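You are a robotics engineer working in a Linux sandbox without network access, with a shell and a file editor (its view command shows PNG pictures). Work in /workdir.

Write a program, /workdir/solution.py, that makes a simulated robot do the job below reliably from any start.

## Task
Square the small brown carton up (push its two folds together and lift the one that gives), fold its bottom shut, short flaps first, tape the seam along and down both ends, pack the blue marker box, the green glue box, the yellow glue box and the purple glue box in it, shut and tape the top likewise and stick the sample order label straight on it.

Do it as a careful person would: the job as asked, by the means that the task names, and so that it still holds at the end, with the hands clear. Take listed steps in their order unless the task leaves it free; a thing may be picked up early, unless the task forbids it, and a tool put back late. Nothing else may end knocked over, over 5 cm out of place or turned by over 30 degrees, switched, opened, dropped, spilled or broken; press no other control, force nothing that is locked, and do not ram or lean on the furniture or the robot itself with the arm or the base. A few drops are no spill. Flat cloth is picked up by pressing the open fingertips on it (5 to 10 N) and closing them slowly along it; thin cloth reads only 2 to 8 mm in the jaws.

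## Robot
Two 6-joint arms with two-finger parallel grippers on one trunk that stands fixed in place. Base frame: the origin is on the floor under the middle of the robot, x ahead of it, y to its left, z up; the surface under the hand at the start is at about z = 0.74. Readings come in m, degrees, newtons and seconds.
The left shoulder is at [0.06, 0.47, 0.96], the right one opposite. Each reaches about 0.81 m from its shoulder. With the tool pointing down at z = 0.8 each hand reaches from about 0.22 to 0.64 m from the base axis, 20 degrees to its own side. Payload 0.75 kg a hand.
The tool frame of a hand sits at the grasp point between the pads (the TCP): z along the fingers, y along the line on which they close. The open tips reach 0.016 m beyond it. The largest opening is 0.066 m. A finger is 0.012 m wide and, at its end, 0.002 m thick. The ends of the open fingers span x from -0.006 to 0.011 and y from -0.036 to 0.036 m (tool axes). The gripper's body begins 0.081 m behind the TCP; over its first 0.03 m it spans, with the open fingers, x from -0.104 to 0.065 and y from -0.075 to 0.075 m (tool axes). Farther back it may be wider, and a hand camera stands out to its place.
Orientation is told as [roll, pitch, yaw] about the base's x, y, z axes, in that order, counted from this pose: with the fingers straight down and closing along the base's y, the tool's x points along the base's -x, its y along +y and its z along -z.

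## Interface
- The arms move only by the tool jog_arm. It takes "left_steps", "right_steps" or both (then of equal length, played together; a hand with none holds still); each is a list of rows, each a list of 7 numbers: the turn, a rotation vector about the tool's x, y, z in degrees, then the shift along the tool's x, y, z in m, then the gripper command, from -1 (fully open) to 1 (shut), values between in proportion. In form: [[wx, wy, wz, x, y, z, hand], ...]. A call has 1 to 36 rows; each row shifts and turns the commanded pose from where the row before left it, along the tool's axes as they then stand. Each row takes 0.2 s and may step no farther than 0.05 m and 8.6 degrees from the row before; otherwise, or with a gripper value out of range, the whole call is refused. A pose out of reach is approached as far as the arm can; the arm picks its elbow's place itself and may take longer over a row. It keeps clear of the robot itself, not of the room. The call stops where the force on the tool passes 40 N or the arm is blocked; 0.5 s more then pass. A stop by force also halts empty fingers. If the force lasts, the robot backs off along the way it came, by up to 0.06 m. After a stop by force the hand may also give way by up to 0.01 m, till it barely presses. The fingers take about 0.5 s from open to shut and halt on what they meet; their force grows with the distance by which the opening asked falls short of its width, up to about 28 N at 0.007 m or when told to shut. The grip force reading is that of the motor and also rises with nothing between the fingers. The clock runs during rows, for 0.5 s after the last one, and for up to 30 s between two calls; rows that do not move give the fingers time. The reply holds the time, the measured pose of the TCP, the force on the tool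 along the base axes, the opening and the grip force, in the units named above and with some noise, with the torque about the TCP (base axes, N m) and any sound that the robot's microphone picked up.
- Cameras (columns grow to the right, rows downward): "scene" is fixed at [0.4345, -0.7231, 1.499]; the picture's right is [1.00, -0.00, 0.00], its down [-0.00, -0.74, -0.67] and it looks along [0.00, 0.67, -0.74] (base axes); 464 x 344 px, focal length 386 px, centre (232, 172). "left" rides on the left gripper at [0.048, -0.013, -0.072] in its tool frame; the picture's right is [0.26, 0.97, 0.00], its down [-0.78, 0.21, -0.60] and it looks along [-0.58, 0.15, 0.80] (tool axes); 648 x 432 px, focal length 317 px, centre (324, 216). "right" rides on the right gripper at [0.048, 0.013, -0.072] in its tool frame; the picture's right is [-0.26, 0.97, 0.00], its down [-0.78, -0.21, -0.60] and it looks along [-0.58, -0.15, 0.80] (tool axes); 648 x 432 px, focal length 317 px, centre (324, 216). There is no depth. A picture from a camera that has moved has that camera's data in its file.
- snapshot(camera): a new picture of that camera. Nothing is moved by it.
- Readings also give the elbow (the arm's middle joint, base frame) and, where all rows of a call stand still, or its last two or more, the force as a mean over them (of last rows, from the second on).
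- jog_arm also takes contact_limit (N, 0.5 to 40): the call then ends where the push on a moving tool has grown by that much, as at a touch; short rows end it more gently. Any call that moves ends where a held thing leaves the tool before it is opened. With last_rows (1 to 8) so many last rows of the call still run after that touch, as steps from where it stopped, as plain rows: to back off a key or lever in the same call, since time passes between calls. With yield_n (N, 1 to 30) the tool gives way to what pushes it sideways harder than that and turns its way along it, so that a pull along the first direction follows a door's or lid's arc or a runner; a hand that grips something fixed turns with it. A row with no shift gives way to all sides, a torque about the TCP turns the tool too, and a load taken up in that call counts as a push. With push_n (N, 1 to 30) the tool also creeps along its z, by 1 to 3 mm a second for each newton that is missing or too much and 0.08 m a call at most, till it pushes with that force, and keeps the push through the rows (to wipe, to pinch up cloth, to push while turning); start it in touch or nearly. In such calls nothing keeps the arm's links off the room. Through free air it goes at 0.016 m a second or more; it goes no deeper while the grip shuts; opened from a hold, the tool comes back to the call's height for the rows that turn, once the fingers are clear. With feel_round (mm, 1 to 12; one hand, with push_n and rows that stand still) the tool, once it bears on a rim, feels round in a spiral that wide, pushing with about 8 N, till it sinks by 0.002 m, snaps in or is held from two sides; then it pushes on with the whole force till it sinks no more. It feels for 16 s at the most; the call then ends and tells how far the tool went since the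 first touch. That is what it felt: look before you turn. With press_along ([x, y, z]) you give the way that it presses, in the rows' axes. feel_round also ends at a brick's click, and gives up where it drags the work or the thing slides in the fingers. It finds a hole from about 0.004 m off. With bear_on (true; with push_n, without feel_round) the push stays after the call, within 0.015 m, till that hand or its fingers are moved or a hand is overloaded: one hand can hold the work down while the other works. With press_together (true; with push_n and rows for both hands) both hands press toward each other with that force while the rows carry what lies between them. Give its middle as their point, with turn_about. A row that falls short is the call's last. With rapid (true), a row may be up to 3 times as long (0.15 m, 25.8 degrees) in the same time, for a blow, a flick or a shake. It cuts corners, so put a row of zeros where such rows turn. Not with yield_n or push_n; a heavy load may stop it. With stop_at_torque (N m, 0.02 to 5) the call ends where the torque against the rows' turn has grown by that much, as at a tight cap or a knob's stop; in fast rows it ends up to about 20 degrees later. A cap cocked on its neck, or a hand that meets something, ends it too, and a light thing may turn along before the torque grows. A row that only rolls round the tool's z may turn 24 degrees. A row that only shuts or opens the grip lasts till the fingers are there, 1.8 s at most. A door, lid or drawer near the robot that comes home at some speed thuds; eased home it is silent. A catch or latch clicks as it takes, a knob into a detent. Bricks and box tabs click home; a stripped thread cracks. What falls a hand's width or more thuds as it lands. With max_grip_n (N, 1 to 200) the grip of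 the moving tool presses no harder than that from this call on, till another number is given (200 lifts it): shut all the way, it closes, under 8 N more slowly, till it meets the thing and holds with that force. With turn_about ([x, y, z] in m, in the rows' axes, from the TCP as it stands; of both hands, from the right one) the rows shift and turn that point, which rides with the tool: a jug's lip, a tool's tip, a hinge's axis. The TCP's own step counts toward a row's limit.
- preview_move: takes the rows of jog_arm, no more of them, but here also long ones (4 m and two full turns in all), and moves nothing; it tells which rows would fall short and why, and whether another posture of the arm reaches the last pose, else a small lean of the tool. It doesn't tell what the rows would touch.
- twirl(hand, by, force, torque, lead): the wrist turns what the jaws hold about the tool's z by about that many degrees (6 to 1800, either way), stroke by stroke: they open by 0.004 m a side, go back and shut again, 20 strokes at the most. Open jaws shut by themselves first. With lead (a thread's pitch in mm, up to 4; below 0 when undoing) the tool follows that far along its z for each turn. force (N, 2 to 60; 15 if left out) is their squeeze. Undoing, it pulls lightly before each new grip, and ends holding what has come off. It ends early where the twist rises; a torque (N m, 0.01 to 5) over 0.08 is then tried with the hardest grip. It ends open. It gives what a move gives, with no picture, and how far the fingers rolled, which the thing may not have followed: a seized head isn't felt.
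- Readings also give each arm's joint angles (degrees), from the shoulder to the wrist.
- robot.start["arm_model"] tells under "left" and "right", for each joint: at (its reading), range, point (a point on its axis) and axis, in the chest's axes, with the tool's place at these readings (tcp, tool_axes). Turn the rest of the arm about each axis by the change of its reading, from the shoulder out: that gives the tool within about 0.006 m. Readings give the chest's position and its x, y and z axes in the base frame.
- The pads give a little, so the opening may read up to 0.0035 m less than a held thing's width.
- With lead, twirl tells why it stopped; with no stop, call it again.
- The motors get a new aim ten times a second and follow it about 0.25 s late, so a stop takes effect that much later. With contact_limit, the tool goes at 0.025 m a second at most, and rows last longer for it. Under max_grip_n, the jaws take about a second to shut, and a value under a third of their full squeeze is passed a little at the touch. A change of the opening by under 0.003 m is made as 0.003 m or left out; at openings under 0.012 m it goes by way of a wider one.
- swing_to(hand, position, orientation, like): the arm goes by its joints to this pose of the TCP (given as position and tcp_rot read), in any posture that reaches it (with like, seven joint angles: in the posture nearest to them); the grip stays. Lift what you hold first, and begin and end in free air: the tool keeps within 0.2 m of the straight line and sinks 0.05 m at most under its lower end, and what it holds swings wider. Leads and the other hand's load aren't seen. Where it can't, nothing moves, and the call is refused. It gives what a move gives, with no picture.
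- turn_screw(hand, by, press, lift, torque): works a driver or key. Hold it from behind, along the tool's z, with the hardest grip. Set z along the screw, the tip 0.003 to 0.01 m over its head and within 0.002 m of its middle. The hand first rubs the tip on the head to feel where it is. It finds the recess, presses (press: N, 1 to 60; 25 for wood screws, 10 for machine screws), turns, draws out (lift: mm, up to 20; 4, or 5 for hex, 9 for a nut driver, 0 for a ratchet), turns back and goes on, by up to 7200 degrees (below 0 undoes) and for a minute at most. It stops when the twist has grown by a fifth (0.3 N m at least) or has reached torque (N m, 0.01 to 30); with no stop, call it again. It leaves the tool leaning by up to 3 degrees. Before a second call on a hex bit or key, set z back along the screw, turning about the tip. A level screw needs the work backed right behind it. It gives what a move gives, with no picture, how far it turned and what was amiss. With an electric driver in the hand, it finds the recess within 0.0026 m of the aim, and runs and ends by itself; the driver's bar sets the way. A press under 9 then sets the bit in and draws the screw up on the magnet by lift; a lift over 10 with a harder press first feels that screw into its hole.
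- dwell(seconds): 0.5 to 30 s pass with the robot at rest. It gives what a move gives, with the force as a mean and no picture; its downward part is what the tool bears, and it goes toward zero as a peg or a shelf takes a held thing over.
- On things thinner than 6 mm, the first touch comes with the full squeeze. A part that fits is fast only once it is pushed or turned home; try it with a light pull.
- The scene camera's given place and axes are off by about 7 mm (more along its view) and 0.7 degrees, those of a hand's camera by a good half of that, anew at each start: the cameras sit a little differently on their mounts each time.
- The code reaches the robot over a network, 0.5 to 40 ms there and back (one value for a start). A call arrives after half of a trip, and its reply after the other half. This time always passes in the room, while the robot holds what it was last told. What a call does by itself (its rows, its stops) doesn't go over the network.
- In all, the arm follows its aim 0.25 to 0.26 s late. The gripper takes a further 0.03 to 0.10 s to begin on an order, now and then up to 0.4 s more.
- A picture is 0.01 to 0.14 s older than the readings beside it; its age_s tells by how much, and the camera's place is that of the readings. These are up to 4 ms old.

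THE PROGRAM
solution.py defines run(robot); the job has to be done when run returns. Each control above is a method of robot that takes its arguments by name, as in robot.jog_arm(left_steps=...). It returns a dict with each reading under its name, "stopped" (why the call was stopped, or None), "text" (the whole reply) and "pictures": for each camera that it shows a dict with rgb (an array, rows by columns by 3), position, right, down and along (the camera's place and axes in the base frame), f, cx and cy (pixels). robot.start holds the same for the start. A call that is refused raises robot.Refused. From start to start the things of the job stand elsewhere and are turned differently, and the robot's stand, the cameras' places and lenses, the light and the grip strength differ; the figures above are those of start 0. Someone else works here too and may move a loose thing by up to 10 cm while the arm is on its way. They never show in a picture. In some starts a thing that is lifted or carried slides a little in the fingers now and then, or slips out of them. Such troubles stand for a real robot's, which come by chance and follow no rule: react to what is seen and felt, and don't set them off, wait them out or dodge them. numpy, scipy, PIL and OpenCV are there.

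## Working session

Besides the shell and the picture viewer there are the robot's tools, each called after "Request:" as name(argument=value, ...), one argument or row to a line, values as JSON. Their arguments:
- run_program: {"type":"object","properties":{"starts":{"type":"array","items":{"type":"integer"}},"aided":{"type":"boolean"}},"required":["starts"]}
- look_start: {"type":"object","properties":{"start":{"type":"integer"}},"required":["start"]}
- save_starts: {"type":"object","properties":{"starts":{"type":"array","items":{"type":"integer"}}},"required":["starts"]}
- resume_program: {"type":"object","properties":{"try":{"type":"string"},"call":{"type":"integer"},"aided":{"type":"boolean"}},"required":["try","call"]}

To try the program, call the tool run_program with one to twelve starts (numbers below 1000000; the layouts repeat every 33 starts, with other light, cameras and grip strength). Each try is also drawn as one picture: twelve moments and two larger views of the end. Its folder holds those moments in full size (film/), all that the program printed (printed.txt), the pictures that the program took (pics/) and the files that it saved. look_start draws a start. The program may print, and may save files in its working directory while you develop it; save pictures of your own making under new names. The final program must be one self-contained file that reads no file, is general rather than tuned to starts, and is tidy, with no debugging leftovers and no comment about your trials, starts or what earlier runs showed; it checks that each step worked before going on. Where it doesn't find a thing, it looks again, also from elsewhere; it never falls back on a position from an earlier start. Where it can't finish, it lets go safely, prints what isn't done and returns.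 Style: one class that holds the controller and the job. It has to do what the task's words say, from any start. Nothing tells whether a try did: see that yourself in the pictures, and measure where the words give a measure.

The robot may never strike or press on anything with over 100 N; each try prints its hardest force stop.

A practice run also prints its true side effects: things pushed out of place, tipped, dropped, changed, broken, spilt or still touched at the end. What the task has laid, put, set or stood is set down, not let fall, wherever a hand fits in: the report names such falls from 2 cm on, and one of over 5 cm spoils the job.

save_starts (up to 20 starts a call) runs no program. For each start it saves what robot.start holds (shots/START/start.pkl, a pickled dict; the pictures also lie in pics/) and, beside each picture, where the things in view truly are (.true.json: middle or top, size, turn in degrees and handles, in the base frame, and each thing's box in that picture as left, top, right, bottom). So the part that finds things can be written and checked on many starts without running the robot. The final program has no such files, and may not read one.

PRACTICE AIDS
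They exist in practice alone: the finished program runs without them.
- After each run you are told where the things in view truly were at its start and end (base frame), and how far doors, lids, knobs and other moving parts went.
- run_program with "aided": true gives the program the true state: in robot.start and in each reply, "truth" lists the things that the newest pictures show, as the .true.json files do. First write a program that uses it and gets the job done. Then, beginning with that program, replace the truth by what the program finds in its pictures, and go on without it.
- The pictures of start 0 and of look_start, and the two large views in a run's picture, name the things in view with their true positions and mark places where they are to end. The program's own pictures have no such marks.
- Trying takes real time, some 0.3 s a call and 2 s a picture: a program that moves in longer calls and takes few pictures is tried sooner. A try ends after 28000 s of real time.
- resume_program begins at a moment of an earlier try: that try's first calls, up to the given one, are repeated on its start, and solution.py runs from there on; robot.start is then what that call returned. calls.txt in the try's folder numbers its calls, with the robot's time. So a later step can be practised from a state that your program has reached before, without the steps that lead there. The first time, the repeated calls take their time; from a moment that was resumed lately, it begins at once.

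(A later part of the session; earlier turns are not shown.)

```bash
cd /workdir && cat > ends.py <<'E'
"""ends.py RUN : last own left-hand picture + last film frame of every start of a run"""
import sys,glob,cv2,numpy as np
I=[]
for d in sorted(glob.glob(f'runs/{sys.argv[1]}_start*')):
    f=sorted(glob.glob(d+'/pics/*_left.png'),key=lambda p:int(p.split('/')[-1].split('_')[0]))
    fs=sorted(glob.glob(d+'/film/*.png'))
    a=cv2.resize(cv2.imread(f[-1]),(390,260),interpolation=cv2.INTER_AREA);cv2.putText(a,d.split('start')[1],(3,16),0,.6,(0,255,255),2)
    I.append(a)
cols=3
I+=[I[0]*0]*(-len(I)%cols)
cv2.imwrite('v/a.png',np.vstack([np.hstack(I[k:k+cols]) for k in range(0,len(I),cols)]))
E
python3 ends.py 123; tail -3 runs/123_start305/calls.txt; for s in 300 301 302 303 304 305; do echo $s; grep -v "^Trying\|^The carton" runs/123_start$s/printed.txt | head; done; grep -n "left the tool" runs/123_start30*/calls.txt | cut -c1-200
```

```text
637 1214.4 s jog_arm
638 1215.7 s jog_arm
639 1220.5 s jog_arm
300
301
302
303
304
305
```

View /workdir/v/a.png

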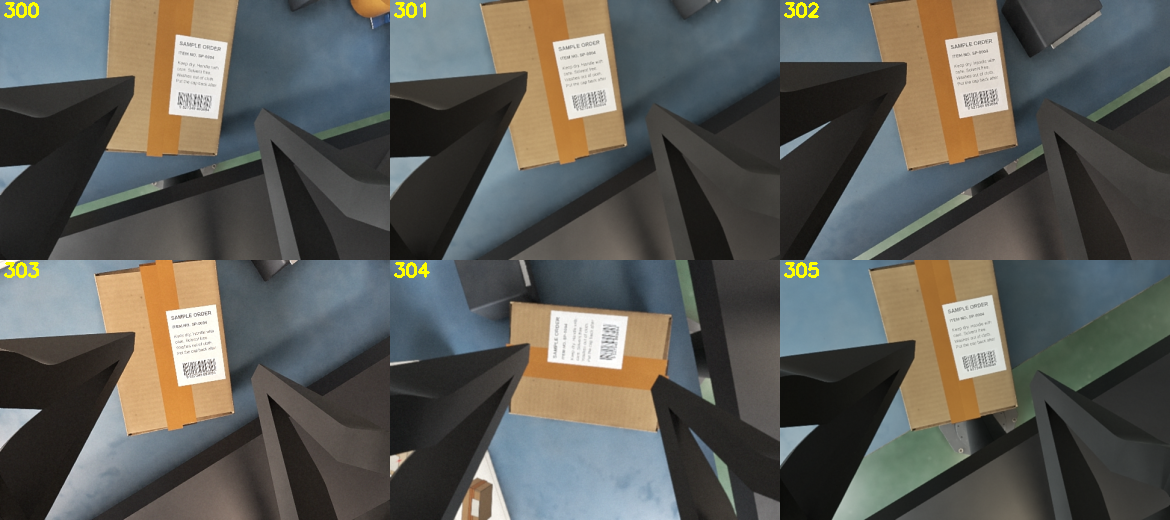

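Request:
run_program(
  starts=[306,307,308,309,310,311],
)

```text
start 306: the program ran to its end; ended at 1086 s after 543 calls; force stops 0; side effects: none; picture: runs/124_start306/film.png
truly, at the start (base frame, m): small brown carton middle [0.38, 0.075, 0.742], turned -90.0 degrees; blue marker box middle [0.521, 0.247, 0.76], turned -169.0 degrees; small brown carton inside top [0.335, 0.075, 0.828], turned -90.0 degrees; green glue box middle [0.562, 0.35, 0.761], turned -173.0 degrees; yellow glue box middle [0.227, 0.336, 0.754], turned -101.0 degrees; purple glue box middle [0.381, 0.401, 0.754], turned 3.0 degrees; sample order label middle [0.475, -0.31, 0.815], turned -90.0 degrees; small brown carton back bottom flap middle [0.286, -0.095, 0.752], turned to 0.0 degrees (shut 90.0, open 0.0); small brown carton back wall middle [0.38, -0.095, 0.752], turned to 178.0 degrees (shut 90.0, open 0.0); small brown carton front bottom flap middle [0.286, 0.075, 0.742], turned to 0.0 degrees (shut 90.0, open 0.0); small brown carton left bottom flap middle [0.29, 0.11, 0.749], turned to 0.0 degrees (shut 90.0, open 0.0); small brown carton left wall middle [0.38, 0.11, 0.749], turned to 2.0 degrees (shut 90.0, open 0.0); small brown carton left top flap middle [0.47, 0.11, 0.749], turned to 0.0 degrees (shut 90.0, open 0.0); small brown carton back top flap middle [0.474, -0.095, 0.752], turned to 0.0 degrees (shut 90.0, open 0.0); small brown carton front top flap middle [0.474, 0.075, 0.742], turned to 0.0 degrees (shut 90.0, open 0.0); label feeder middle [0.501, -0.31, 0.777], turned -90.0 degrees
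truly, at the end (base frame, m): small brown carton middle [0.359, -0.137, 0.792], turned 160.0 degrees; sample order label middle [0.372, -0.093, 0.844], turned -109.0 degrees; blue tape gun middle [0.388, -0.447, 0.769], turned 11.0 degrees; label feeder middle [0.501, -0.31, 0.777], turned -90.0 degrees; small brown carton front top flap middle [0.373, -0.096, 0.842], turned to 90.9 degrees (shut 90.0, open 0.0)
truly, parts that move: small brown carton back bottom flap turns from 90 (shut) to 0 (open) degrees: 0 at the start, 0 to 90.9 on the way, 90.3 at the end; small brown carton back wall turns from 90 (shut) to 0 (open) degrees: 178 at the start, 47.7 to 178 on the way, 90.7 at the end; small brown carton front bottom flap turns from 90 (shut) to 0 (open) degrees: 0 at the start, -0.7 to 91 on the way, 90.3 at the end; small brown carton left bottom flap turns from 90 (shut) to 0 (open) degrees: 0 at the start, 0 to 172 on the way, 90 at the end; small brown carton left wall turns from 90 (shut) to 0 (open) degrees: 2 at the start, 2 to 132.3 on the way, 89.3 at the end; small brown carton left top flap turns from 90 (shut) to 0 (open) degrees: 0 at the start, -37.9 to 172 on the way, 103.6 at the end; small brown carton back top flap turns from 90 (shut) to 0 (open) degrees: 0 at the start, -44.3 to 91 on the way, 90.9 at the end; small brown carton front top flap turns from 90 (shut) to 0 (open) degrees: 0 at the start, -41 to 90.9 on the way, 90.9 at the end
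The carton is packed, taped and labelled.

start 307: the program ran to its end; ended at 1435 s after 750 calls; force stops 0; side effects: none; picture: runs/124_start307/film.png
truly, at the start (base frame, m): small brown carton middle [0.514, -0.007, 0.742], turned -90.0 degrees; blue marker box middle [0.581, 0.208, 0.76], turned -157.0 degrees; small brown carton inside top [0.47, -0.007, 0.828], turned -90.0 degrees; green glue box middle [0.377, 0.303, 0.761], turned -11.0 degrees; yellow glue box middle [0.364, 0.178, 0.754], turned 53.0 degrees; purple glue box middle [0.322, -0.038, 0.754], turned -84.0 degrees; sample order label middle [0.476, -0.377, 0.815], turned -103.0 degrees; small brown carton back bottom flap middle [0.419, -0.176, 0.752], turned to 0.0 degrees (shut 90.0, open 0.0); small brown carton left bottom flap middle [0.425, 0.029, 0.749], turned to 0.0 degrees (shut 90.0, open 0.0); small brown carton front bottom flap middle [0.421, -0.006, 0.742], turned to 0.0 degrees (shut 90.0, open 0.0); small brown carton left wall middle [0.515, 0.028, 0.749], turned to 2.0 degrees (shut 90.0, open 0.0); small brown carton back wall middle [0.513, -0.177, 0.752], turned to 178.0 degrees (shut 90.0, open 0.0); small brown carton left top flap middle [0.605, 0.028, 0.749], turned to 0.0 degrees (shut 90.0, open 0.0); small brown carton back top flap middle [0.607, -0.177, 0.752], turned to 0.0 degrees (shut 90.0, open 0.0); small brown carton front top flap middle [0.608, -0.008, 0.742], turned to 0.0 degrees (shut 90.0, open 0.0); label feeder middle [0.501, -0.383, 0.777], turned -103.0 degrees
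truly, at the end (base frame, m): small brown carton middle [0.35, -0.127, 0.792], turned 159.0 degrees; sample order label middle [0.363, -0.084, 0.845], turned -111.0 degrees; label feeder middle [0.502, -0.383, 0.777], turned -103.0 degrees; small brown carton front top flap middle [0.365, -0.087, 0.843], turned to 90.7 degrees (shut 90.0, open 0.0); blue tape gun middle [0.488, -0.583, 0.769], turned -5.0 degrees
truly, parts that move: small brown carton back bottom flap turns from 90 (shut) to 0 (open) degrees: 0 at the start, 0 to 90.7 on the way, 90.2 at the end; small brown carton left bottom flap turns from 90 (shut) to 0 (open) degrees: 0 at the start, -0.5 to 172 on the way, 89.9 at the end; small brown carton front bottom flap turns from 90 (shut) to 0 (open) degrees: 0 at the start, -0.7 to 90.7 on the way, 90.2 at the end; small brown carton left wall turns from 90 (shut) to 0 (open) degrees: 2 at the start, 2 to 135 on the way, 88.4 at the end; small brown carton back wall turns from 90 (shut) to 0 (open) degrees: 178 at the start, 45 to 178 on the way, 91.6 at the end; small brown carton left top flap turns from 90 (shut) to 0 (open) degrees: 0 at the start, -40.8 to 172 on the way, 103.9 at the end; small brown carton back top flap turns from 90 (shut) to 0 (open) degrees: 0 at the start, -41.4 to 90.7 on the way, 90.6 at the end; small brown carton front top flap turns from 90 (shut) to 0 (open) degrees: 0 at the start, -41 to 90.7 on the way, 90.7 at the end
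Trying to make room: stopped in row 4 (left hand): the held thing left the tool; the commanded pose is now the measured one
Trying to square the carton up: the carton is not square
Trying to square the carton up: the carton is not square
Trying to pack the yellow box: the carton is not where it was
Trying to pack the purple box: the carton is not where it was
Trying to pack the green box: the carton is not where it was
Trying to pack the blue box: the carton is not where it was
The carton is packed, taped and labelled.

start 308: the program ran to its end; ended at 1337 s after 680 calls; force stops 0; side effects: none; picture: runs/124_start308/film.png
truly, at the start (base frame, m): small brown carton middle [0.453, 0.017, 0.742], turned -76.0 degrees; blue marker box middle [0.481, 0.221, 0.76], turned -152.0 degrees; small brown carton inside top [0.41, 0.007, 0.828], turned -76.0 degrees; green glue box middle [0.397, 0.38, 0.761], turned 55.0 degrees; yellow glue box middle [0.31, 0.233, 0.754], turned 153.0 degrees; purple glue box middle [0.576, 0.459, 0.754], turned 148.0 degrees; sample order label middle [0.524, -0.334, 0.815], turned -96.0 degrees; small brown carton front bottom flap middle [0.362, -0.005, 0.742], turned to 0.0 degrees (shut 90.0, open 0.0); small brown carton left bottom flap middle [0.357, 0.03, 0.749], turned to 0.0 degrees (shut 90.0, open 0.0); small brown carton back bottom flap middle [0.403, -0.17, 0.752], turned to 0.0 degrees (shut 90.0, open 0.0); small brown carton left wall middle [0.445, 0.051, 0.749], turned to 2.0 degrees (shut 90.0, open 0.0); small brown carton left top flap middle [0.532, 0.073, 0.749], turned to 0.0 degrees (shut 90.0, open 0.0); small brown carton back wall middle [0.494, -0.147, 0.752], turned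 to 178.0 degrees (shut 90.0, open 0.0); small brown carton front top flap middle [0.544, 0.04, 0.742], turned to 0.0 degrees (shut 90.0, open 0.0); small brown carton back top flap middle [0.585, -0.125, 0.752], turned to 0.0 degrees (shut 90.0, open 0.0)
truly, at the end (base frame, m): small brown carton middle [0.361, -0.141, 0.792], turned 160.0 degrees; blue marker box middle [0.376, -0.061, 0.806], turned 70.0 degrees; sample order label middle [0.524, -0.334, 0.815], turned -96.0 degrees; small brown carton front top flap middle [0.373, -0.109, 0.87], turned to 52.0 degrees (shut 90.0, open 0.0); label feeder middle [0.55, -0.337, 0.777], turned -96.0 degrees; small brown carton left top flap middle [0.464, -0.087, 0.829], turned to 104.0 degrees (shut 90.0, open 0.0)
truly, parts that move: small brown carton front bottom flap turns from 90 (shut) to 0 (open) degrees: 0 at the start, 0 to 90.7 on the way, 90.2 at the end; small brown carton left bottom flap turns from 90 (shut) to 0 (open) degrees: 0 at the start, 0 to 172 on the way, 89.9 at the end; small brown carton back bottom flap turns from 90 (shut) to 0 (open) degrees: 0 at the start, 0 to 90.7 on the way, 90.2 at the end; small brown carton left wall turns from 90 (shut) to 0 (open) degrees: 2 at the start, 2 to 134.1 on the way, 88.3 at the end; small brown carton left top flap turns from 90 (shut) to 0 (open) degrees: 0 at the start, -41.6 to 172 on the way, 104 at the end; small brown carton back wall turns from 90 (shut) to 0 (open) degrees: 178 at the start, 45.9 to 178 on the way, 91.7 at the end; small brown carton front top flap turns from 90 (shut) to 0 (open) degrees: 0 at the start, -38.9 to 90.7 on the way, 52 at the end; small brown carton back top flap turns from 90 (shut) to 0 (open) degrees: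 0 at the start, -43.2 to 90.7 on the way, 51.9 at the end
Trying to make room: stopped in row 4 (left hand): the held thing left the tool; the commanded pose is now the measured one
Trying to pack the purple box: the purple is not where it was
Trying to tape the top: stopped in row 35 (right hand): the held thing left the tool; the commanded pose is now the measured one
Trying to tape the top: the arms cannot get at it
Trying to tape the top: the arms cannot get at it
Trying to tape the top: the arms cannot get at it
Trying to tape the top: the arms cannot get at it
Trying to tape the top: the arms cannot get at it
Trying to tape the top: the arms cannot get at it
Trying to tape the top: the arms cannot get at it
Not done: tape the top; put the gun back; stick the label on; rub the label down; take the hands away

start 309: the program ran to its end; ended at 1042 s after 517 calls; force stops 0; side effects: none; picture: runs/124_start309/film.png
truly, at the start (base frame, m): small brown carton middle [0.48, 0.025, 0.742], turned -90.0 degrees; blue marker box middle [0.478, 0.425, 0.76], turned -148.0 degrees; small brown carton inside top [0.435, 0.025, 0.828], turned -90.0 degrees; green glue box middle [0.656, 0.23, 0.761], turned -87.0 degrees; yellow glue box middle [0.472, 0.227, 0.754], turned -110.0 degrees; purple glue box middle [0.334, 0.335, 0.754], turned -61.0 degrees; sample order label middle [0.575, -0.36, 0.815], turned -90.0 degrees; small brown carton left bottom flap middle [0.39, 0.06, 0.749], turned to 0.0 degrees (shut 90.0, open 0.0); small brown carton back bottom flap middle [0.386, -0.145, 0.752], turned to 0.0 degrees (shut 90.0, open 0.0); small brown carton left wall middle [0.48, 0.06, 0.749], turned to 2.0 degrees (shut 90.0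, open 0.0); small brown carton right bottom flap middle [0.39, -0.18, 0.745], turned to -0.0 degrees (shut 90.0, open 0.0); small brown carton front bottom flap middle [0.386, 0.025, 0.742], turned to 0.0 degrees (shut 90.0, open 0.0); small brown carton back wall middle [0.48, -0.145, 0.752], turned to 178.0 degrees (shut 90.0, open 0.0); small brown carton left top flap middle [0.57, 0.06, 0.749], turned to 0.0 degrees (shut 90.0, open 0.0); small brown carton right wall middle [0.48, -0.18, 0.745], turned to 2.0 degrees (shut 90.0, open 0.0); small brown carton front top flap middle [0.574, 0.025, 0.742], turned to 0.0 degrees (shut 90.0, open 0.0)
truly, at the end (base frame, m): small brown carton middle [0.347, -0.129, 0.792], turned 158.0 degrees; sample order label middle [0.362, -0.086, 0.845], turned -111.0 degrees; blue tape gun middle [0.498, -0.499, 0.769], turned 9.0 degrees; label feeder middle [0.601, -0.36, 0.777], turned -90.0 degrees; small brown carton front top flap middle [0.363, -0.089, 0.843], turned to 90.6 degrees (shut 90.0, open 0.0)
truly, parts that move: small brown carton left bottom flap turns from 90 (shut) to 0 (open) degrees: 0 at the start, -0.6 to 172 on the way, 89.9 at the end; small brown carton back bottom flap turns from 90 (shut) to 0 (open) degrees: 0 at the start, 0 to 90.6 on the way, 90 at the end; small brown carton left wall turns from 90 (shut) to 0 (open) degrees: 2 at the start, 2 to 132.9 on the way, 87.8 at the end; small brown carton right bottom flap turns from 90 (shut) to 0 (open) degrees: -0 at the start, -0.9 to 172 on the way, 89.9 at the end; small brown carton front bottom flap turns from 90 (shut) to 0 (open) degrees: 0 at the start, 0 to 90.6 on the way, 90.2 at the end; small brown carton back wall turns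 from 90 (shut) to 0 (open) degrees: 178 at the start, 47.1 to 178 on the way, 92.2 at the end; small brown carton left top flap turns from 90 (shut) to 0 (open) degrees: 0 at the start, -39.3 to 172 on the way, 103.8 at the end; small brown carton right wall turns from 90 (shut) to 0 (open) degrees: 2 at the start, 2 to 132.9 on the way, 87.8 at the end
Trying to pack the blue box: the blue is not where it was
The carton is packed, taped and labelled.

start 310: the program ran to its end; ended at 1106 s after 562 calls; force stops 0; side effects: none; picture: runs/124_start310/film.png
truly, at the start (base frame, m): small brown carton middle [0.48, 0.075, 0.742], turned -90.0 degrees; blue marker box middle [0.534, 0.261, 0.76], turned 159.0 degrees; green glue box middle [0.647, 0.401, 0.761], turned 89.0 degrees; yellow glue box middle [0.415, 0.478, 0.754], turned 133.0 degrees; purple glue box middle [0.543, 0.452, 0.754], turned -77.0 degrees; sample order label middle [0.575, -0.31, 0.815], turned -90.0 degrees; small brown carton back bottom flap middle [0.386, -0.095, 0.752], turned to 0.0 degrees (shut 90.0, open 0.0); small brown carton back wall middle [0.48, -0.095, 0.752], turned to 178.0 degrees (shut 90.0, open 0.0); small brown carton front bottom flap middle [0.386, 0.075, 0.742], turned to 0.0 degrees (shut 90.0, open 0.0); small brown carton left bottom flap middle [0.39, 0.11, 0.749], turned to 0.0 degrees (shut 90.0, open 0.0); small brown carton left wall middle [0.48, 0.11, 0.749], turned to 2.0 degrees (shut 90.0, open 0.0); small brown carton back top flap middle [0.574, -0.095, 0.752], turned to 0.0 degrees (shut 90.0, open 0.0); small brown carton front top flap middle [0.574, 0.075, 0.742], turned to 0.0 degrees (shut 90.0, open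 0.0); small brown carton left top flap middle [0.57, 0.11, 0.749], turned to 0.0 degrees (shut 90.0, open 0.0); label feeder middle [0.601, -0.31, 0.777], turned -90.0 degrees
truly, at the end (base frame, m): small brown carton middle [0.353, -0.137, 0.792], turned 161.0 degrees; sample order label middle [0.364, -0.093, 0.845], turned -109.0 degrees; blue tape gun middle [0.498, -0.448, 0.769], turned 10.0 degrees; small brown carton front top flap middle [0.368, -0.096, 0.843], turned to 90.6 degrees (shut 90.0, open 0.0); label feeder middle [0.601, -0.31, 0.777], turned -90.0 degrees
truly, parts that move: small brown carton back bottom flap turns from 90 (shut) to 0 (open) degrees: 0 at the start, 0 to 90.6 on the way, 90.1 at the end; small brown carton back wall turns from 90 (shut) to 0 (open) degrees: 178 at the start, 49 to 178 on the way, 92.2 at the end; small brown carton front bottom flap turns from 90 (shut) to 0 (open) degrees: 0 at the start, 0 to 90.7 on the way, 90.2 at the end; small brown carton left bottom flap turns from 90 (shut) to 0 (open) degrees: 0 at the start, -0.7 to 172 on the way, 89.9 at the end; small brown carton left wall turns from 90 (shut) to 0 (open) degrees: 2 at the start, 2 to 131 on the way, 87.8 at the end; small brown carton back top flap turns from 90 (shut) to 0 (open) degrees: 0 at the start, -44.2 to 90.6 on the way, 90.5 at the end; small brown carton front top flap turns from 90 (shut) to 0 (open) degrees: 0 at the start, -39.7 to 90.6 on the way, 90.6 at the end; small brown carton left top flap turns from 90 (shut) to 0 (open) degrees: 0 at the start, -39.8 to 172 on the way, 103.9 at the end
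Trying to pack the purple box: the purple is not where it was
The carton is packed, taped and labelled.

start 311: the program ran to its end; ended at 1179 s after 597 calls; force stops 0; side effects: none; picture: runs/124_start311/film.png
truly, at the start (base frame, m): small brown carton middle [0.339, -0.06, 0.742], turned -99.0 degrees; blue marker box middle [0.543, 0.085, 0.76], turned 76.0 degrees; small brown carton inside top [0.295, -0.053, 0.828], turned -99.0 degrees; green glue box middle [0.322, 0.299, 0.761], turned -16.0 degrees; yellow glue box middle [0.313, 0.15, 0.754], turned 157.0 degrees; purple glue box middle [0.527, 0.339, 0.754], turned -82.0 degrees; sample order label middle [0.503, -0.378, 0.815], turned -84.0 degrees; small brown carton back wall middle [0.313, -0.228, 0.752], turned to 178.0 degrees (shut 90.0, open 0.0); small brown carton left wall middle [0.344, -0.025, 0.749], turned to 2.0 degrees (shut 90.0, open 0.0); small brown carton back top flap middle [0.406, -0.242, 0.752], turned to 0.0 degrees (shut 90.0, open 0.0); small brown carton front top flap middle [0.432, -0.074, 0.742], turned to 0.0 degrees (shut 90.0, open 0.0); small brown carton left top flap middle [0.433, -0.039, 0.749], turned to 0.0 degrees (shut 90.0, open 0.0); small brown carton back bottom flap middle [0.22, -0.213, 0.752], turned to 0.0 degrees (shut 90.0, open 0.0); small brown carton front bottom flap middle [0.246, -0.045, 0.742], turned to 0.0 degrees (shut 90.0, open 0.0); small brown carton left bottom flap middle [0.255, -0.011, 0.749], turned to 0.0 degrees (shut 90.0, open 0.0); small brown carton right wall middle [0.308, -0.263, 0.745], turned to 2.0 degrees (shut 90.0, open 0.0)
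truly, at the end (base frame, m): small brown carton middle [0.357, -0.125, 0.792], turned 159.0 degrees; sample order label middle [0.37, -0.083, 0.845], turned -111.0 degrees; label feeder middle [0.529, -0.376, 0.777], turned -84.0 degrees; blue tape gun middle [0.42, -0.577, 0.769], turned 16.0 degrees; small brown carton front top flap middle [0.373, -0.085, 0.843], turned to 90.6 degrees (shut 90.0, open 0.0)
truly, parts that move: small brown carton back wall turns from 90 (shut) to 0 (open) degrees: 178 at the start, 47.5 to 178 on the way, 92.2 at the end; small brown carton left wall turns from 90 (shut) to 0 (open) degrees: 2 at the start, 2 to 132.5 on the way, 87.8 at the end; small brown carton back top flap turns from 90 (shut) to 0 (open) degrees: 0 at the start, -47.9 to 90.6 on the way, 90.5 at the end; small brown carton front top flap turns from 90 (shut) to 0 (open) degrees: 0 at the start, -36.8 to 90.6 on the way, 90.6 at the end; small brown carton left top flap turns from 90 (shut) to 0 (open) degrees: 0 at the start, -41.2 to 172 on the way, 103.9 at the end; small brown carton back bottom flap turns from 90 (shut) to 0 (open) degrees: 0 at the start, 0 to 90.6 on the way, 90.2 at the end; small brown carton front bottom flap turns from 90 (shut) to 0 (open) degrees: 0 at the start, -0.6 to 90.6 on the way, 90.2 at the end; small brown carton left bottom flap turns from 90 (shut) to 0 (open) degrees: 0 at the start, -0.4 to 172 on the way, 89.9 at the end
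Trying to pack the purple box: the purple is not where it was
Trying to pack the green box: stopped in row 4 (left hand): the held thing left the tool; the commanded pose is now the measured one
Trying to pack the green box: the green is not where it was
The carton is packed, taped and labelled.
```

View /workdir/runs/124_start308/film.png

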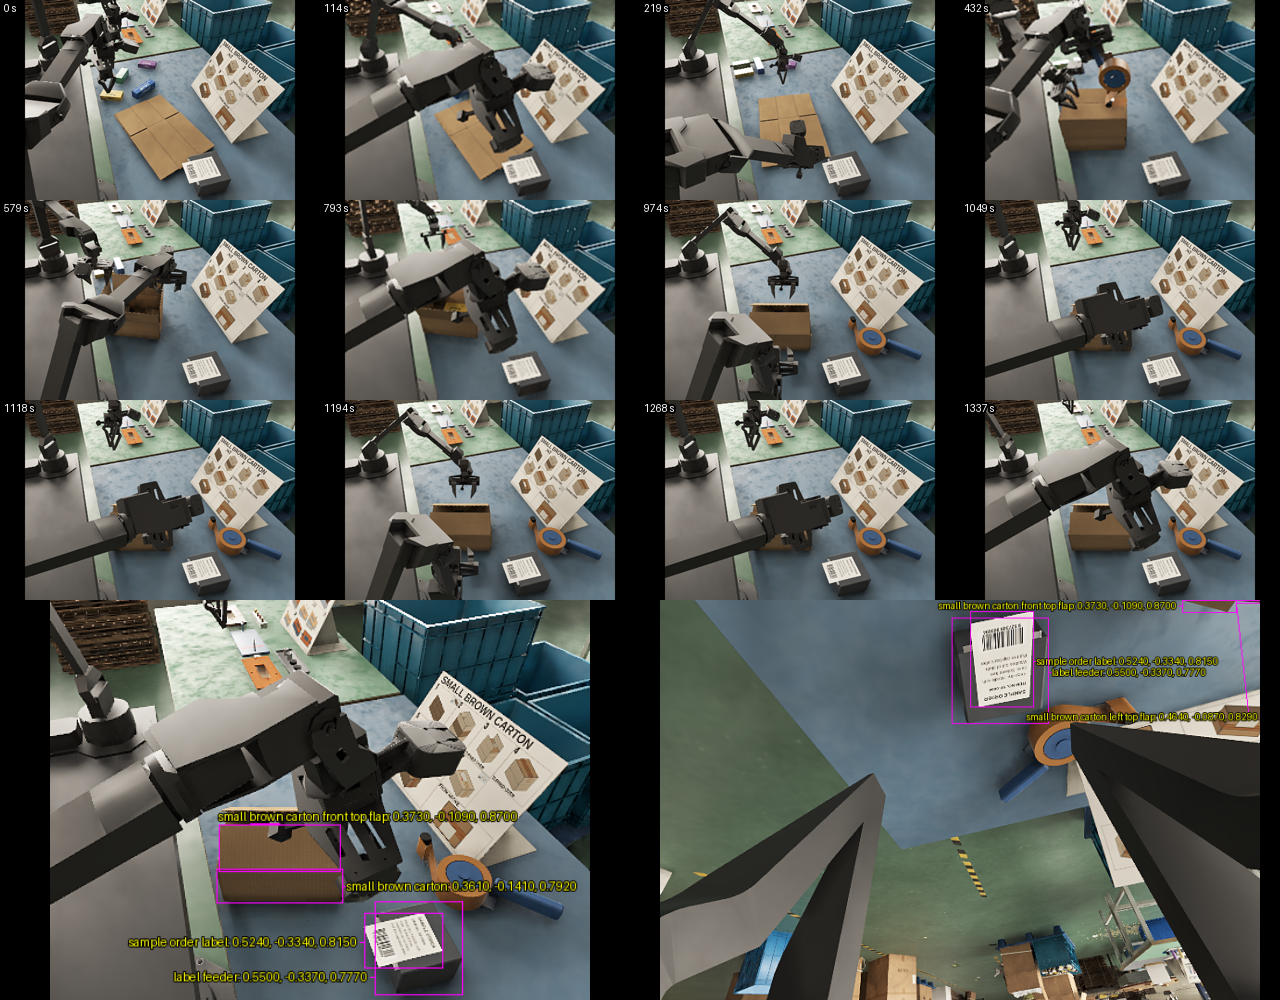

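```bash
cd /workdir && cat src/60_tape.py; tail -120 runs/124_start308/calls.txt | awk '{printf "%s:%s:%s ", $1,$2,$4}'; ls runs/124_start308/pics | grep png | tail -30 | tr '\n' ' '
```

```text
    # ---- The tape

    def take_gun(self):
        """Take the gun by its handle, at a slant at which the butt comes to rest on the hand."""
        def action(slant, turn):
            def at(z):
                return {RIGHT: shifted(resting('gun', self.place['gun']) @ gun_grasp(slant, turn), z * Z)}

            self.gap[RIGHT] = .05
            self.reach(at(.07))
            self.confirm('gun', RIGHT)
            self.move(at(.04))
            self.settle(RIGHT)
            self.confirm('gun', RIGHT)
            self.probe(at(0))
            self.settle(RIGHT)
            self.grip({RIGHT: 0})
            self.expect(abs(self.opening(RIGHT) - .023) < .006, 'the gun is not in the fingers')
            self.hold_gun(inverse(gun_grasp(54)), bulk=False)
            del self.world['gun']
            self.move(at(.08 + .2 * sin(54 - slant)), speed=.05)
            self.hold_gun(self.held[RIGHT].pose)

        if not self.held[RIGHT]:
            self.perform(action, product(SLANTS, (0, 9, -9)), [RIGHT], ['gun', 'table'])

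    def hold_gun(self, T, bulk=True):
        """Note how the gun sits in the hand. On its way up from its place or down to it, its bulk is known to fit."""
        points = np.vstack([beads(solid) for solid in gun_solids(T)]) if bulk else carry(T, [(.02, 0, 0)])
        self.held[RIGHT] = SimpleNamespace(name='gun', pose=T, points=points, width=.024, mass=.4, tip=carry(T, ROLLER))

    def show_gun(self, yaw):
        """Hold the gun up before both cameras, to see where its roller is."""
        T, self.gap[LEFT] = flat_pose(.43, -.15, yaw, 1.08), OPEN
        self.reach({RIGHT: T @ inverse(self.held[RIGHT].pose)})
        self.travel({LEFT: self.vantage(LEFT, carry(T, .05 * X), T[:3, :3] @ (0, .24, .17))})
        self.expect(self.inspect(RIGHT, HANDS, .008, 2, 2), 'the gun is not to be made out in the hand')

    def return_gun(self):
        """Lay the gun down where it was at the start."""
        def action(slant, farther, turn):
            figures = self.home['gun'] + (farther, 0, turn)
            low = resting('gun', figures) @ gun_grasp(slant)
            self.reach({RIGHT: shifted(low, (.09 + .2 * sin(54 - slant)) * Z)})
            self.hold_gun(self.held[RIGHT].pose, bulk=False)
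            self.move({RIGHT: shifted(low, (.02 + .2 * sin(54 - slant)) * Z)})
            self.move({RIGHT: low}, speed=.03)
            self.held[RIGHT] = None
            self.note('gun', figures)
            self.require(lambda: not (farther or turn) or self.nearness('gun', ['table']) > .004, 'the gun would touch something')
            self.grip({RIGHT: .05})
            self.shift({RIGHT: .07 * Z})

        if self.held[RIGHT] or norm((self.place['gun'] - self.home['gun']) * [1, 1, .002]) > .042:
            self.take_gun()
            self.park(LEFT)
            self.perform(action, product(SLANTS, (0, .015, .025), (0, 9, -9)), [RIGHT], ['gun', 'table'])
            self.watch('gun', [RIGHT])

    def stroke(self, lower):
        """Roll the tape up the far end, along the seam and down the near end, while the left hand holds the flaps.
        The lower the handle is at the near end, the less the push twists the gun in the fingers."""
        def gun(x, z, rise, y=0.):
            R = np.column_stack([ry(rise) @ X, ry(rise) @ Z, -Y])
            return {RIGHT: top @ pose((x, y, z) - R @ ROLLER, R) @ inverse(self.held[RIGHT].pose)}

        def over(z, x=-.06, y=0.):
            return {LEFT: top @ tips(np.array([x, y, z]), pointing(X, 30))}

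        def beside(z, y=.06):
            return {LEFT: top @ corner(np.array([.04, y, z]), pointing(-Y, 40))}

        top, self.gap[LEFT] = self.rim() @ pose(.002 * Z), OPEN
        along, force = top[:3, 0], min(9 + self.tries, 13)
        self.reach({**over(.15), **gun(.165, -.015, 78)})
        self.confirm('carton')
        self.move(over(.06))
        self.move(over(.004), speed=.05)
        self.press({LEFT: -18 * Z})
        self.foresee(self.stance, self.place['carton'], 90, 100)
        self.move(gun(.15, -.034, 80), speed=.08)
        self.settle(RIGHT)
        self.heard = ''
        self.move(gun(.135, -.034, 80), speed=.03)
        self.press({RIGHT: 4 * Z - force * along})
        self.move(gun(.135 - self.follow(RIGHT, -along), -.004, 76), speed=.03)
        self.move(gun(.135, .012, 74), gun(.131, .022, 72), speed=.03, pushes={RIGHT: 4 * Z})
        self.listen('rip', 'the tape does not take on the far end')
        self.settle(RIGHT, tolerance=.003)
        self.move(gun(.11, .022, 72), speed=.03, pushes={RIGHT: -2 * along})
        self.move(gun(.108, .012, 72), speed=.02, pushes={RIGHT: -9 * Z - 2 * along})
        self.move(gun(.055, .012, 72), speed=.04)
        self.press({RIGHT: -11 * Z})
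        self.move(over(.02, -.075), pushes={LEFT: 0 * Z})
        self.move(over(.04, -.09, .1), beside(.04, .1), beside(.02))
        self.move(beside(.002), speed=.04, pushes={LEFT: -15 * Z})
        self.move(gun(-.06, .012, 60), gun(-.12, .012, 50), speed=.05, pushes={RIGHT: -9 * Z - along})
        self.move(gun(-.143, .01, 45 - .7 * lower), speed=.03, pushes={RIGHT: -2 * along})
        self.settle(RIGHT, tolerance=.003)
        self.expect('snap' not in self.heard, 'the tape has torn on the seam')
        self.listen('rip', 'the tape does not run along the seam')
        self.move(gun(-.143, -.008, 42 - lower), speed=.03, pushes={RIGHT: -3 * Z})
        self.move(gun(-.135, -.01, 40 - lower), speed=.02, pushes={RIGHT: force * along - 3 * Z})
        self.move(gun(-.135 + self.follow(RIGHT, along), -.03, 38 - lower), speed=.03)
        self.listen('rip', 'the tape does not take on the near end')
        self.move(gun(-.16, -.026, 45 - lower), speed=.04, pushes={RIGHT: 0 * Z})
        self.move(gun(-.175, .01, 55), gun(-.19, .05, 55, -.06), speed=.04)
        for _ in range(2):
            if not self.rehearsal and 'snap' not in self.heard:
                self.shift({RIGHT: .04 * (Z - Y)}, speed=.04)
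        self.listen('snap', 'the tape has not come off the gun')
        self.move(beside(.06), pushes={LEFT: 0 * Z})

    def tape(self):
        self.park(LEFT)
        self.take_gun()
        self.perform(self.show_gun, [(20,), (0,), (40,)], [RIGHT])
        self.perform(self.stroke, [(20,), (14,), (8,), (0,)], touching=['carton'])
        self.watch('carton')
        self.expect(self.place['carton'][[4, 6]].min() > 75, 'the tape does not hold the flaps')
561:1090.7:jog_arm 562:1092.6:jog_arm 563:1096.6:jog_arm 564:1099.4:jog_arm 565:1103.5:jog_arm 566:1103.6:snapshot 567:1103.6:snapshot 568:1103.7:snapshot 569:1106.1:jog_arm 570:1107.9:jog_arm 571:1109.7:jog_arm 572:1111.0:jog_arm 573:1112.6:jog_arm 574:1114.1:jog_arm 575:1116.7:jog_arm 576:1117.6:jog_arm 577:1117.6:snapshot 578:1117.7:snapshot 579:1117.8:snapshot 580:1132.6:jog_arm 581:1135.0:jog_arm 582:1139.2:jog_arm 583:1139.2:snapshot 584:1141.2:jog_arm 585:1142.8:jog_arm 586:1144.1:jog_arm 587:1145.7:jog_arm 588:1147.6:jog_arm 589:1151.6:jog_arm 590:1154.1:jog_arm 591:1158.3:jog_arm 592:1158.3:snapshot 593:1158.4:snapshot 594:1158.5:snapshot 595:1160.9:jog_arm 596:1162.7:jog_arm 597:1164.4:jog_arm 598:1165.8:jog_arm 599:1167.3:jog_arm 600:1168.9:jog_arm 601:1171.4:jog_arm 602:1172.4:jog_arm 603:1172.4:snapshot 604:1172.5:snapshot 605:1172.5:snapshot 606:1187.2:jog_arm 607:1191.8:jog_arm 608:1194.0:jog_arm 609:1194.0:snapshot 610:1196.0:jog_arm 611:1197.6:jog_arm 612:1198.9:jog_arm 613:1200.5:jog_arm 614:1202.4:jog_arm 615:1206.4:jog_arm 616:1208.5:jog_arm 617:1213.5:jog_arm 618:1213.5:snapshot 619:1213.5:snapshot 620:1213.6:snapshot 621:1216.0:jog_arm 622:1217.8:jog_arm 623:1219.6:jog_arm 624:1220.9:jog_arm 625:1222.5:jog_arm 626:1224.0:jog_arm 627:1226.6:jog_arm 628:1227.5:jog_arm 629:1227.6:snapshot 630:1227.6:snapshot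 631:1227.7:snapshot 632:1242.3:jog_arm 633:1246.9:jog_arm 634:1248.9:jog_arm 635:1248.9:snapshot 636:1250.9:jog_arm 637:1252.5:jog_arm 638:1253.8:jog_arm 639:1255.3:jog_arm 640:1257.3:jog_arm 641:1261.2:jog_arm 642:1263.6:jog_arm 643:1268.0:jog_arm 644:1268.0:snapshot 645:1268.1:snapshot 646:1268.2:snapshot 647:1270.6:jog_arm 648:1272.4:jog_arm 649:1274.1:jog_arm 650:1275.5:jog_arm 651:1277.0:jog_arm 652:1278.6:jog_arm 653:1281.1:jog_arm 654:1282.1:jog_arm 655:1282.1:snapshot 656:1282.1:snapshot 657:1282.2:snapshot 658:1296.9:jog_arm 659:1301.6:jog_arm 660:1303.7:jog_arm 661:1303.8:snapshot 662:1305.8:jog_arm 663:1307.3:jog_arm 664:1308.7:jog_arm 665:1310.2:jog_arm 666:1312.2:jog_arm 667:1316.1:jog_arm 668:1318.3:jog_arm 669:1322.9:jog_arm 670:1322.9:snapshot 671:1322.9:snapshot 672:1323.0:snapshot 673:1325.4:jog_arm 674:1327.2:jog_arm 675:1329.0:jog_arm 676:1330.3:jog_arm 677:1331.9:jog_arm 678:1333.4:jog_arm 679:1335.0:jog_arm 680:1337.1:jog_arm 606_right.png 607_scene.png 616_left.png 617_right.png 618_scene.png 622_scene.png 631_left.png 632_right.png 633_scene.png 642_left.png 643_right.png 644_scene.png 648_scene.png 657_left.png 658_right.png 659_scene.png 668_left.png 669_right.png 670_scene.png 674_scene.png 683_left.png 684_right.png 685_scene.png 694_left.png 695_right.png 696_scene.png 700_scene.png 709_left.png 710_right.png 711_scene.png 
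```

```bash
cd /workdir && awk '$2>880 && $2<990 {printf "%s:%s:%s ", $1,$2,$4}' runs/124_start308/calls.txt; echo; ls runs/124_start308/pics | grep png | awk -F_ '$1>480 && $1<560' | tr '\n' ' '; cat src/20_plan.py
```

```text
463:880.5:jog_arm 464:882.4:jog_arm 465:882.5:snapshot 466:882.5:snapshot 467:882.6:snapshot 468:885.3:jog_arm 469:892.1:jog_arm 470:892.1:snapshot 471:893.3:jog_arm 472:894.2:jog_arm 473:894.3:snapshot 474:897.3:jog_arm 475:898.2:jog_arm 476:899.2:jog_arm 477:900.1:jog_arm 478:902.1:jog_arm 479:904.9:jog_arm 480:909.3:jog_arm 481:916.9:jog_arm 482:918.6:jog_arm 483:920.4:jog_arm 484:921.7:jog_arm 485:923.3:jog_arm 486:924.8:jog_arm 487:929.2:jog_arm 488:929.9:swing_to 489:932.1:jog_arm 490:932.9:swing_to 491:932.9:snapshot 492:932.9:snapshot 493:935.1:jog_arm 494:937.2:jog_arm 495:937.2:snapshot 496:937.3:snapshot 497:940.0:jog_arm 498:945.7:jog_arm 499:945.8:snapshot 500:945.8:snapshot 501:946.6:snapshot 502:963.9:jog_arm 503:971.0:jog_arm 504:974.1:jog_arm 505:974.2:snapshot 506:976.2:jog_arm 507:977.7:jog_arm 508:979.1:jog_arm 509:980.6:jog_arm 510:982.6:jog_arm 511:986.5:jog_arm 512:988.9:jog_arm 
482_scene.png 491_left.png 492_right.png 493_scene.png 496_scene.png 503_left.png 504_right.png 505_scene.png 508_right.png 511_right.png 530_left.png 531_right.png 534_left.png 535_right.png 538_left.png 539_right.png 540_scene.png 544_scene.png 553_left.png 554_right.png 555_scene.png 
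    # ---- Planning

    def body(self, hand, q):
        held = self.held[hand] or EMPTY
        return spheres(self.arm[hand], q, max(self.gap[hand], held.width), held.points)

    def solids(self, skip=()):
        return [solid for name, solids in self.world.items() if name not in skip for solid in solids]

    def nearness(self, name, skip):
        """How far a thing stays from the others."""
        return distance(np.vstack([beads(part) for part in self.world[name]]), self.solids([name, *skip])).min()

    def clearance(self, hand, q, skip=()):
        """How far the arm stays from itself and from the things in the room."""
        centres, radii = self.body(hand, q)
        own = between((centres[..., :-11, :], radii[:-11]), (centres[..., -8:, :], radii[-8:]))
        mounts = between((centres[..., :-8, :], radii[:-8]), MOUNTS)
        return np.min([(distance(centres, self.solids(skip)) - radii).min(-1), own, mounts], 0)

    def spacing(self, q):
        """How far the two arms stay from the distance at which the robot would stop them."""
        return between(*(self.body(h, q[h]) for h in HANDS)) - .015

    def strength(self, hand, q):
        """How much of the shoulder's torque is left over, as a share of it."""
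        T, axes, origins = chain(self.arm[hand], q)
        levers = np.stack([origins[..., 2, :], origins[..., 3, :], T[..., :3, 3]], -2) - origins[..., :1, :]
        weights = 9.81 * (ARM_MASSES + (self.held[hand] or EMPTY).mass * Z)
        return 1 - np.abs(np.sum(np.cross(weights @ levers, Z) * axes[..., 1, :], -1)) / SHOULDER_TORQUE

    def imagine(self, paths, gaps):
        """Go through a motion in thought, and object if it comes too near to a joint's end or to anything."""
        count = max(len(path) for path in paths.values())
        q = {h: np.array(paths.get(h, [self.goal[h]])) for h in HANDS}
        q = {h: path[np.minimum(np.arange(count), len(path) - 1)] for h, path in q.items()}
        self.gap.update(gaps)
        for hand in paths:
            spare = leeway(q[hand]) - 2, np.abs(q[hand][:, 4]) - 8, 50 * self.strength(hand, q[hand])
            if np.min(spare) < 2 * self.wary:
                raise Trouble(f'the {hand} arm would come to its limits')
            if self.clearance(hand, q[hand], (*self.touching, *['table'] * bool(self.wary))).min() < .001 + .005 * self.wary:
                raise Trouble(f'the {hand} arm would touch something')
            self.goal[hand] = q[hand][-1]
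        if self.spacing(q).min() < 0:
            raise Trouble('the arms would meet')

    def feasible(self, action, *variant):
        """Whether an action gets through its rehearsal."""
        state = vars(self)
        self.__dict__ = {key: value.copy() if isinstance(value, dict) else value for key, value in state.items()}
        self.rehearsal = True
        try:
            action(*variant)
            return True
        except Trouble:
            return False
        finally:
            self.__dict__ = state

    def perform(self, action, variants=((),), hands=HANDS, touching=()):
        """Do the first feasible variant of an action, with the wrists either way round. What has failed twice comes last."""
        before, name = (self.flip, self.touching), getattr(action, 'func', action).__name__
        variants = sorted(enumerate(variants), key=lambda pair: self.failures[name, pair[0]] // 2)
        try:
            for (k, variant), flips in product(variants, product((0, 1), repeat=len(hands))):
                self.flip, self.touching = {**before[0], **dict(zip(hands, flips))}, touching
                if self.feasible(action, *variant):
                    self.doubtful = self.doubtful | set(touching)
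                    self.failures[name, k] += 1
                    action(*variant)
                    self.failures[name, k] -= 1
                    return
            raise Trouble('the arms cannot get at it')
        finally:
            self.flip, self.touching = before

    def reach(self, mark):
        """Bring the tools to these poses through free air."""
        ends = {h: postures(self.arm[h], T)[self.flip[h]] for h, T in mark.items()}
        if min(leeway(q) for q in ends.values()) < 0:
            raise Trouble('the place is out of reach')
        self.travel(ends)

    def park(self, *hands):
        self.travel({h: REST for h in hands})

    def route(self, hand, end, scatter):
        """Joint angles that lead to a posture past everything and the other arm, or None."""
        def room(q):
            return np.min([self.clearance(hand, q), self.spacing({**self.goal, hand: q}), .02 + self.strength(hand, q) / 3], 0)

        def free(a, b):
            q = np.linspace(a, b, int(np.abs(b - a).max() / 2) + 2)
            return (room(q) > np.minimum(.025, (at_ends + norm(q[:, None] - ends) / 2000).min(1) - .003)).all()

        arm, ends = self.arm[hand], np.array([self.goal[hand], end])
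        at_ends = room(ends)
        if free(*ends):
            return [end]
        lifted = [nearest_posture(arm, shifted(T, far * way), q) for q, T in zip(ends, forward(arm, ends))
                  for far in (.04, .08, .14, .2) for way in (Z, -T[:3, 2], unit(Z - X + SIDE[hand] * Y))]
        share = np.clip(self.random.uniform(-.3, 1.3, (400, 1)), 0, 1)
        spread = scatter * self.random.normal(size=(400, 6)) * self.random.random((400, 1)) * [35, 25, 25, 40, 30, 40]
        nodes = np.clip(ends[0] + share * (ends[1] - ends[0]) + spread, JOINT_MIN + 4, JOINT_MAX - 4)
        nodes = np.vstack([nodes, REST] + [q for q in lifted if q is not None])
        nodes = np.vstack([ends, nodes[(room(nodes) > .03) & (leeway(nodes) > 3) & (np.abs(nodes[:, 4]) > 14)]])
        cost = norm((nodes[:, None] - nodes) * [1.5, 1.5, 1.2, .7, .7, .5]) ** 1.1 + 15
        for _ in range(600):
            after = csgraph.dijkstra(cost, indices=1, return_predecessors=True)[1]
            path = [0]
            while path[-1] >= 0:
                path.append(after[path[-1]])
            if path[-2] != 1:
                break
            legs = sorted(zip(path, path[1:-1]), key=min)
            blocked = next(((a, b) for a, b in legs if not free(nodes[a], nodes[b])), None)
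            if not blocked:
                return list(nodes[path[1:-1]])
            cost[blocked] = cost[blocked[::-1]] = 0
        return None

    def travel(self, ends):
        """Bring one arm or both to these postures through free air. An arm that is in the way goes to rest first."""
        if self.rehearsal:
            return self.imagine({h: [q] for h, q in ends.items()}, {})
        for _ in range(6):
            todo = [(h, q) for h, q in ends.items() if np.abs(self.goal[h] - q).max() > .01]
            if not todo:
                return None
            aside = [(OTHER[h], REST) for h, _ in todo if np.abs(self.goal[OTHER[h]] - REST).max() > .01]
            ways = ((h, self.route(h, q, scatter)) for scatter in (1, 2, .5, 1.5) for h, q in todo + aside
                    if self.spacing({**self.goal, h: q}) > -.005)
            hand, way = next((found for found in ways if found[1]), (None, None))
            if not way:
                break
            for q in way:
                self.sweep({hand: q})
                if np.abs(self.joints(hand) - q).max() > 20:
                    self.adopt(hand)
                    break
            if self.adrift[hand] or apart(self.tool(hand), self.target(hand))[0] > .007:
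                self.anchor(hand)
        raise Trouble('there is no free way for the arms')
```

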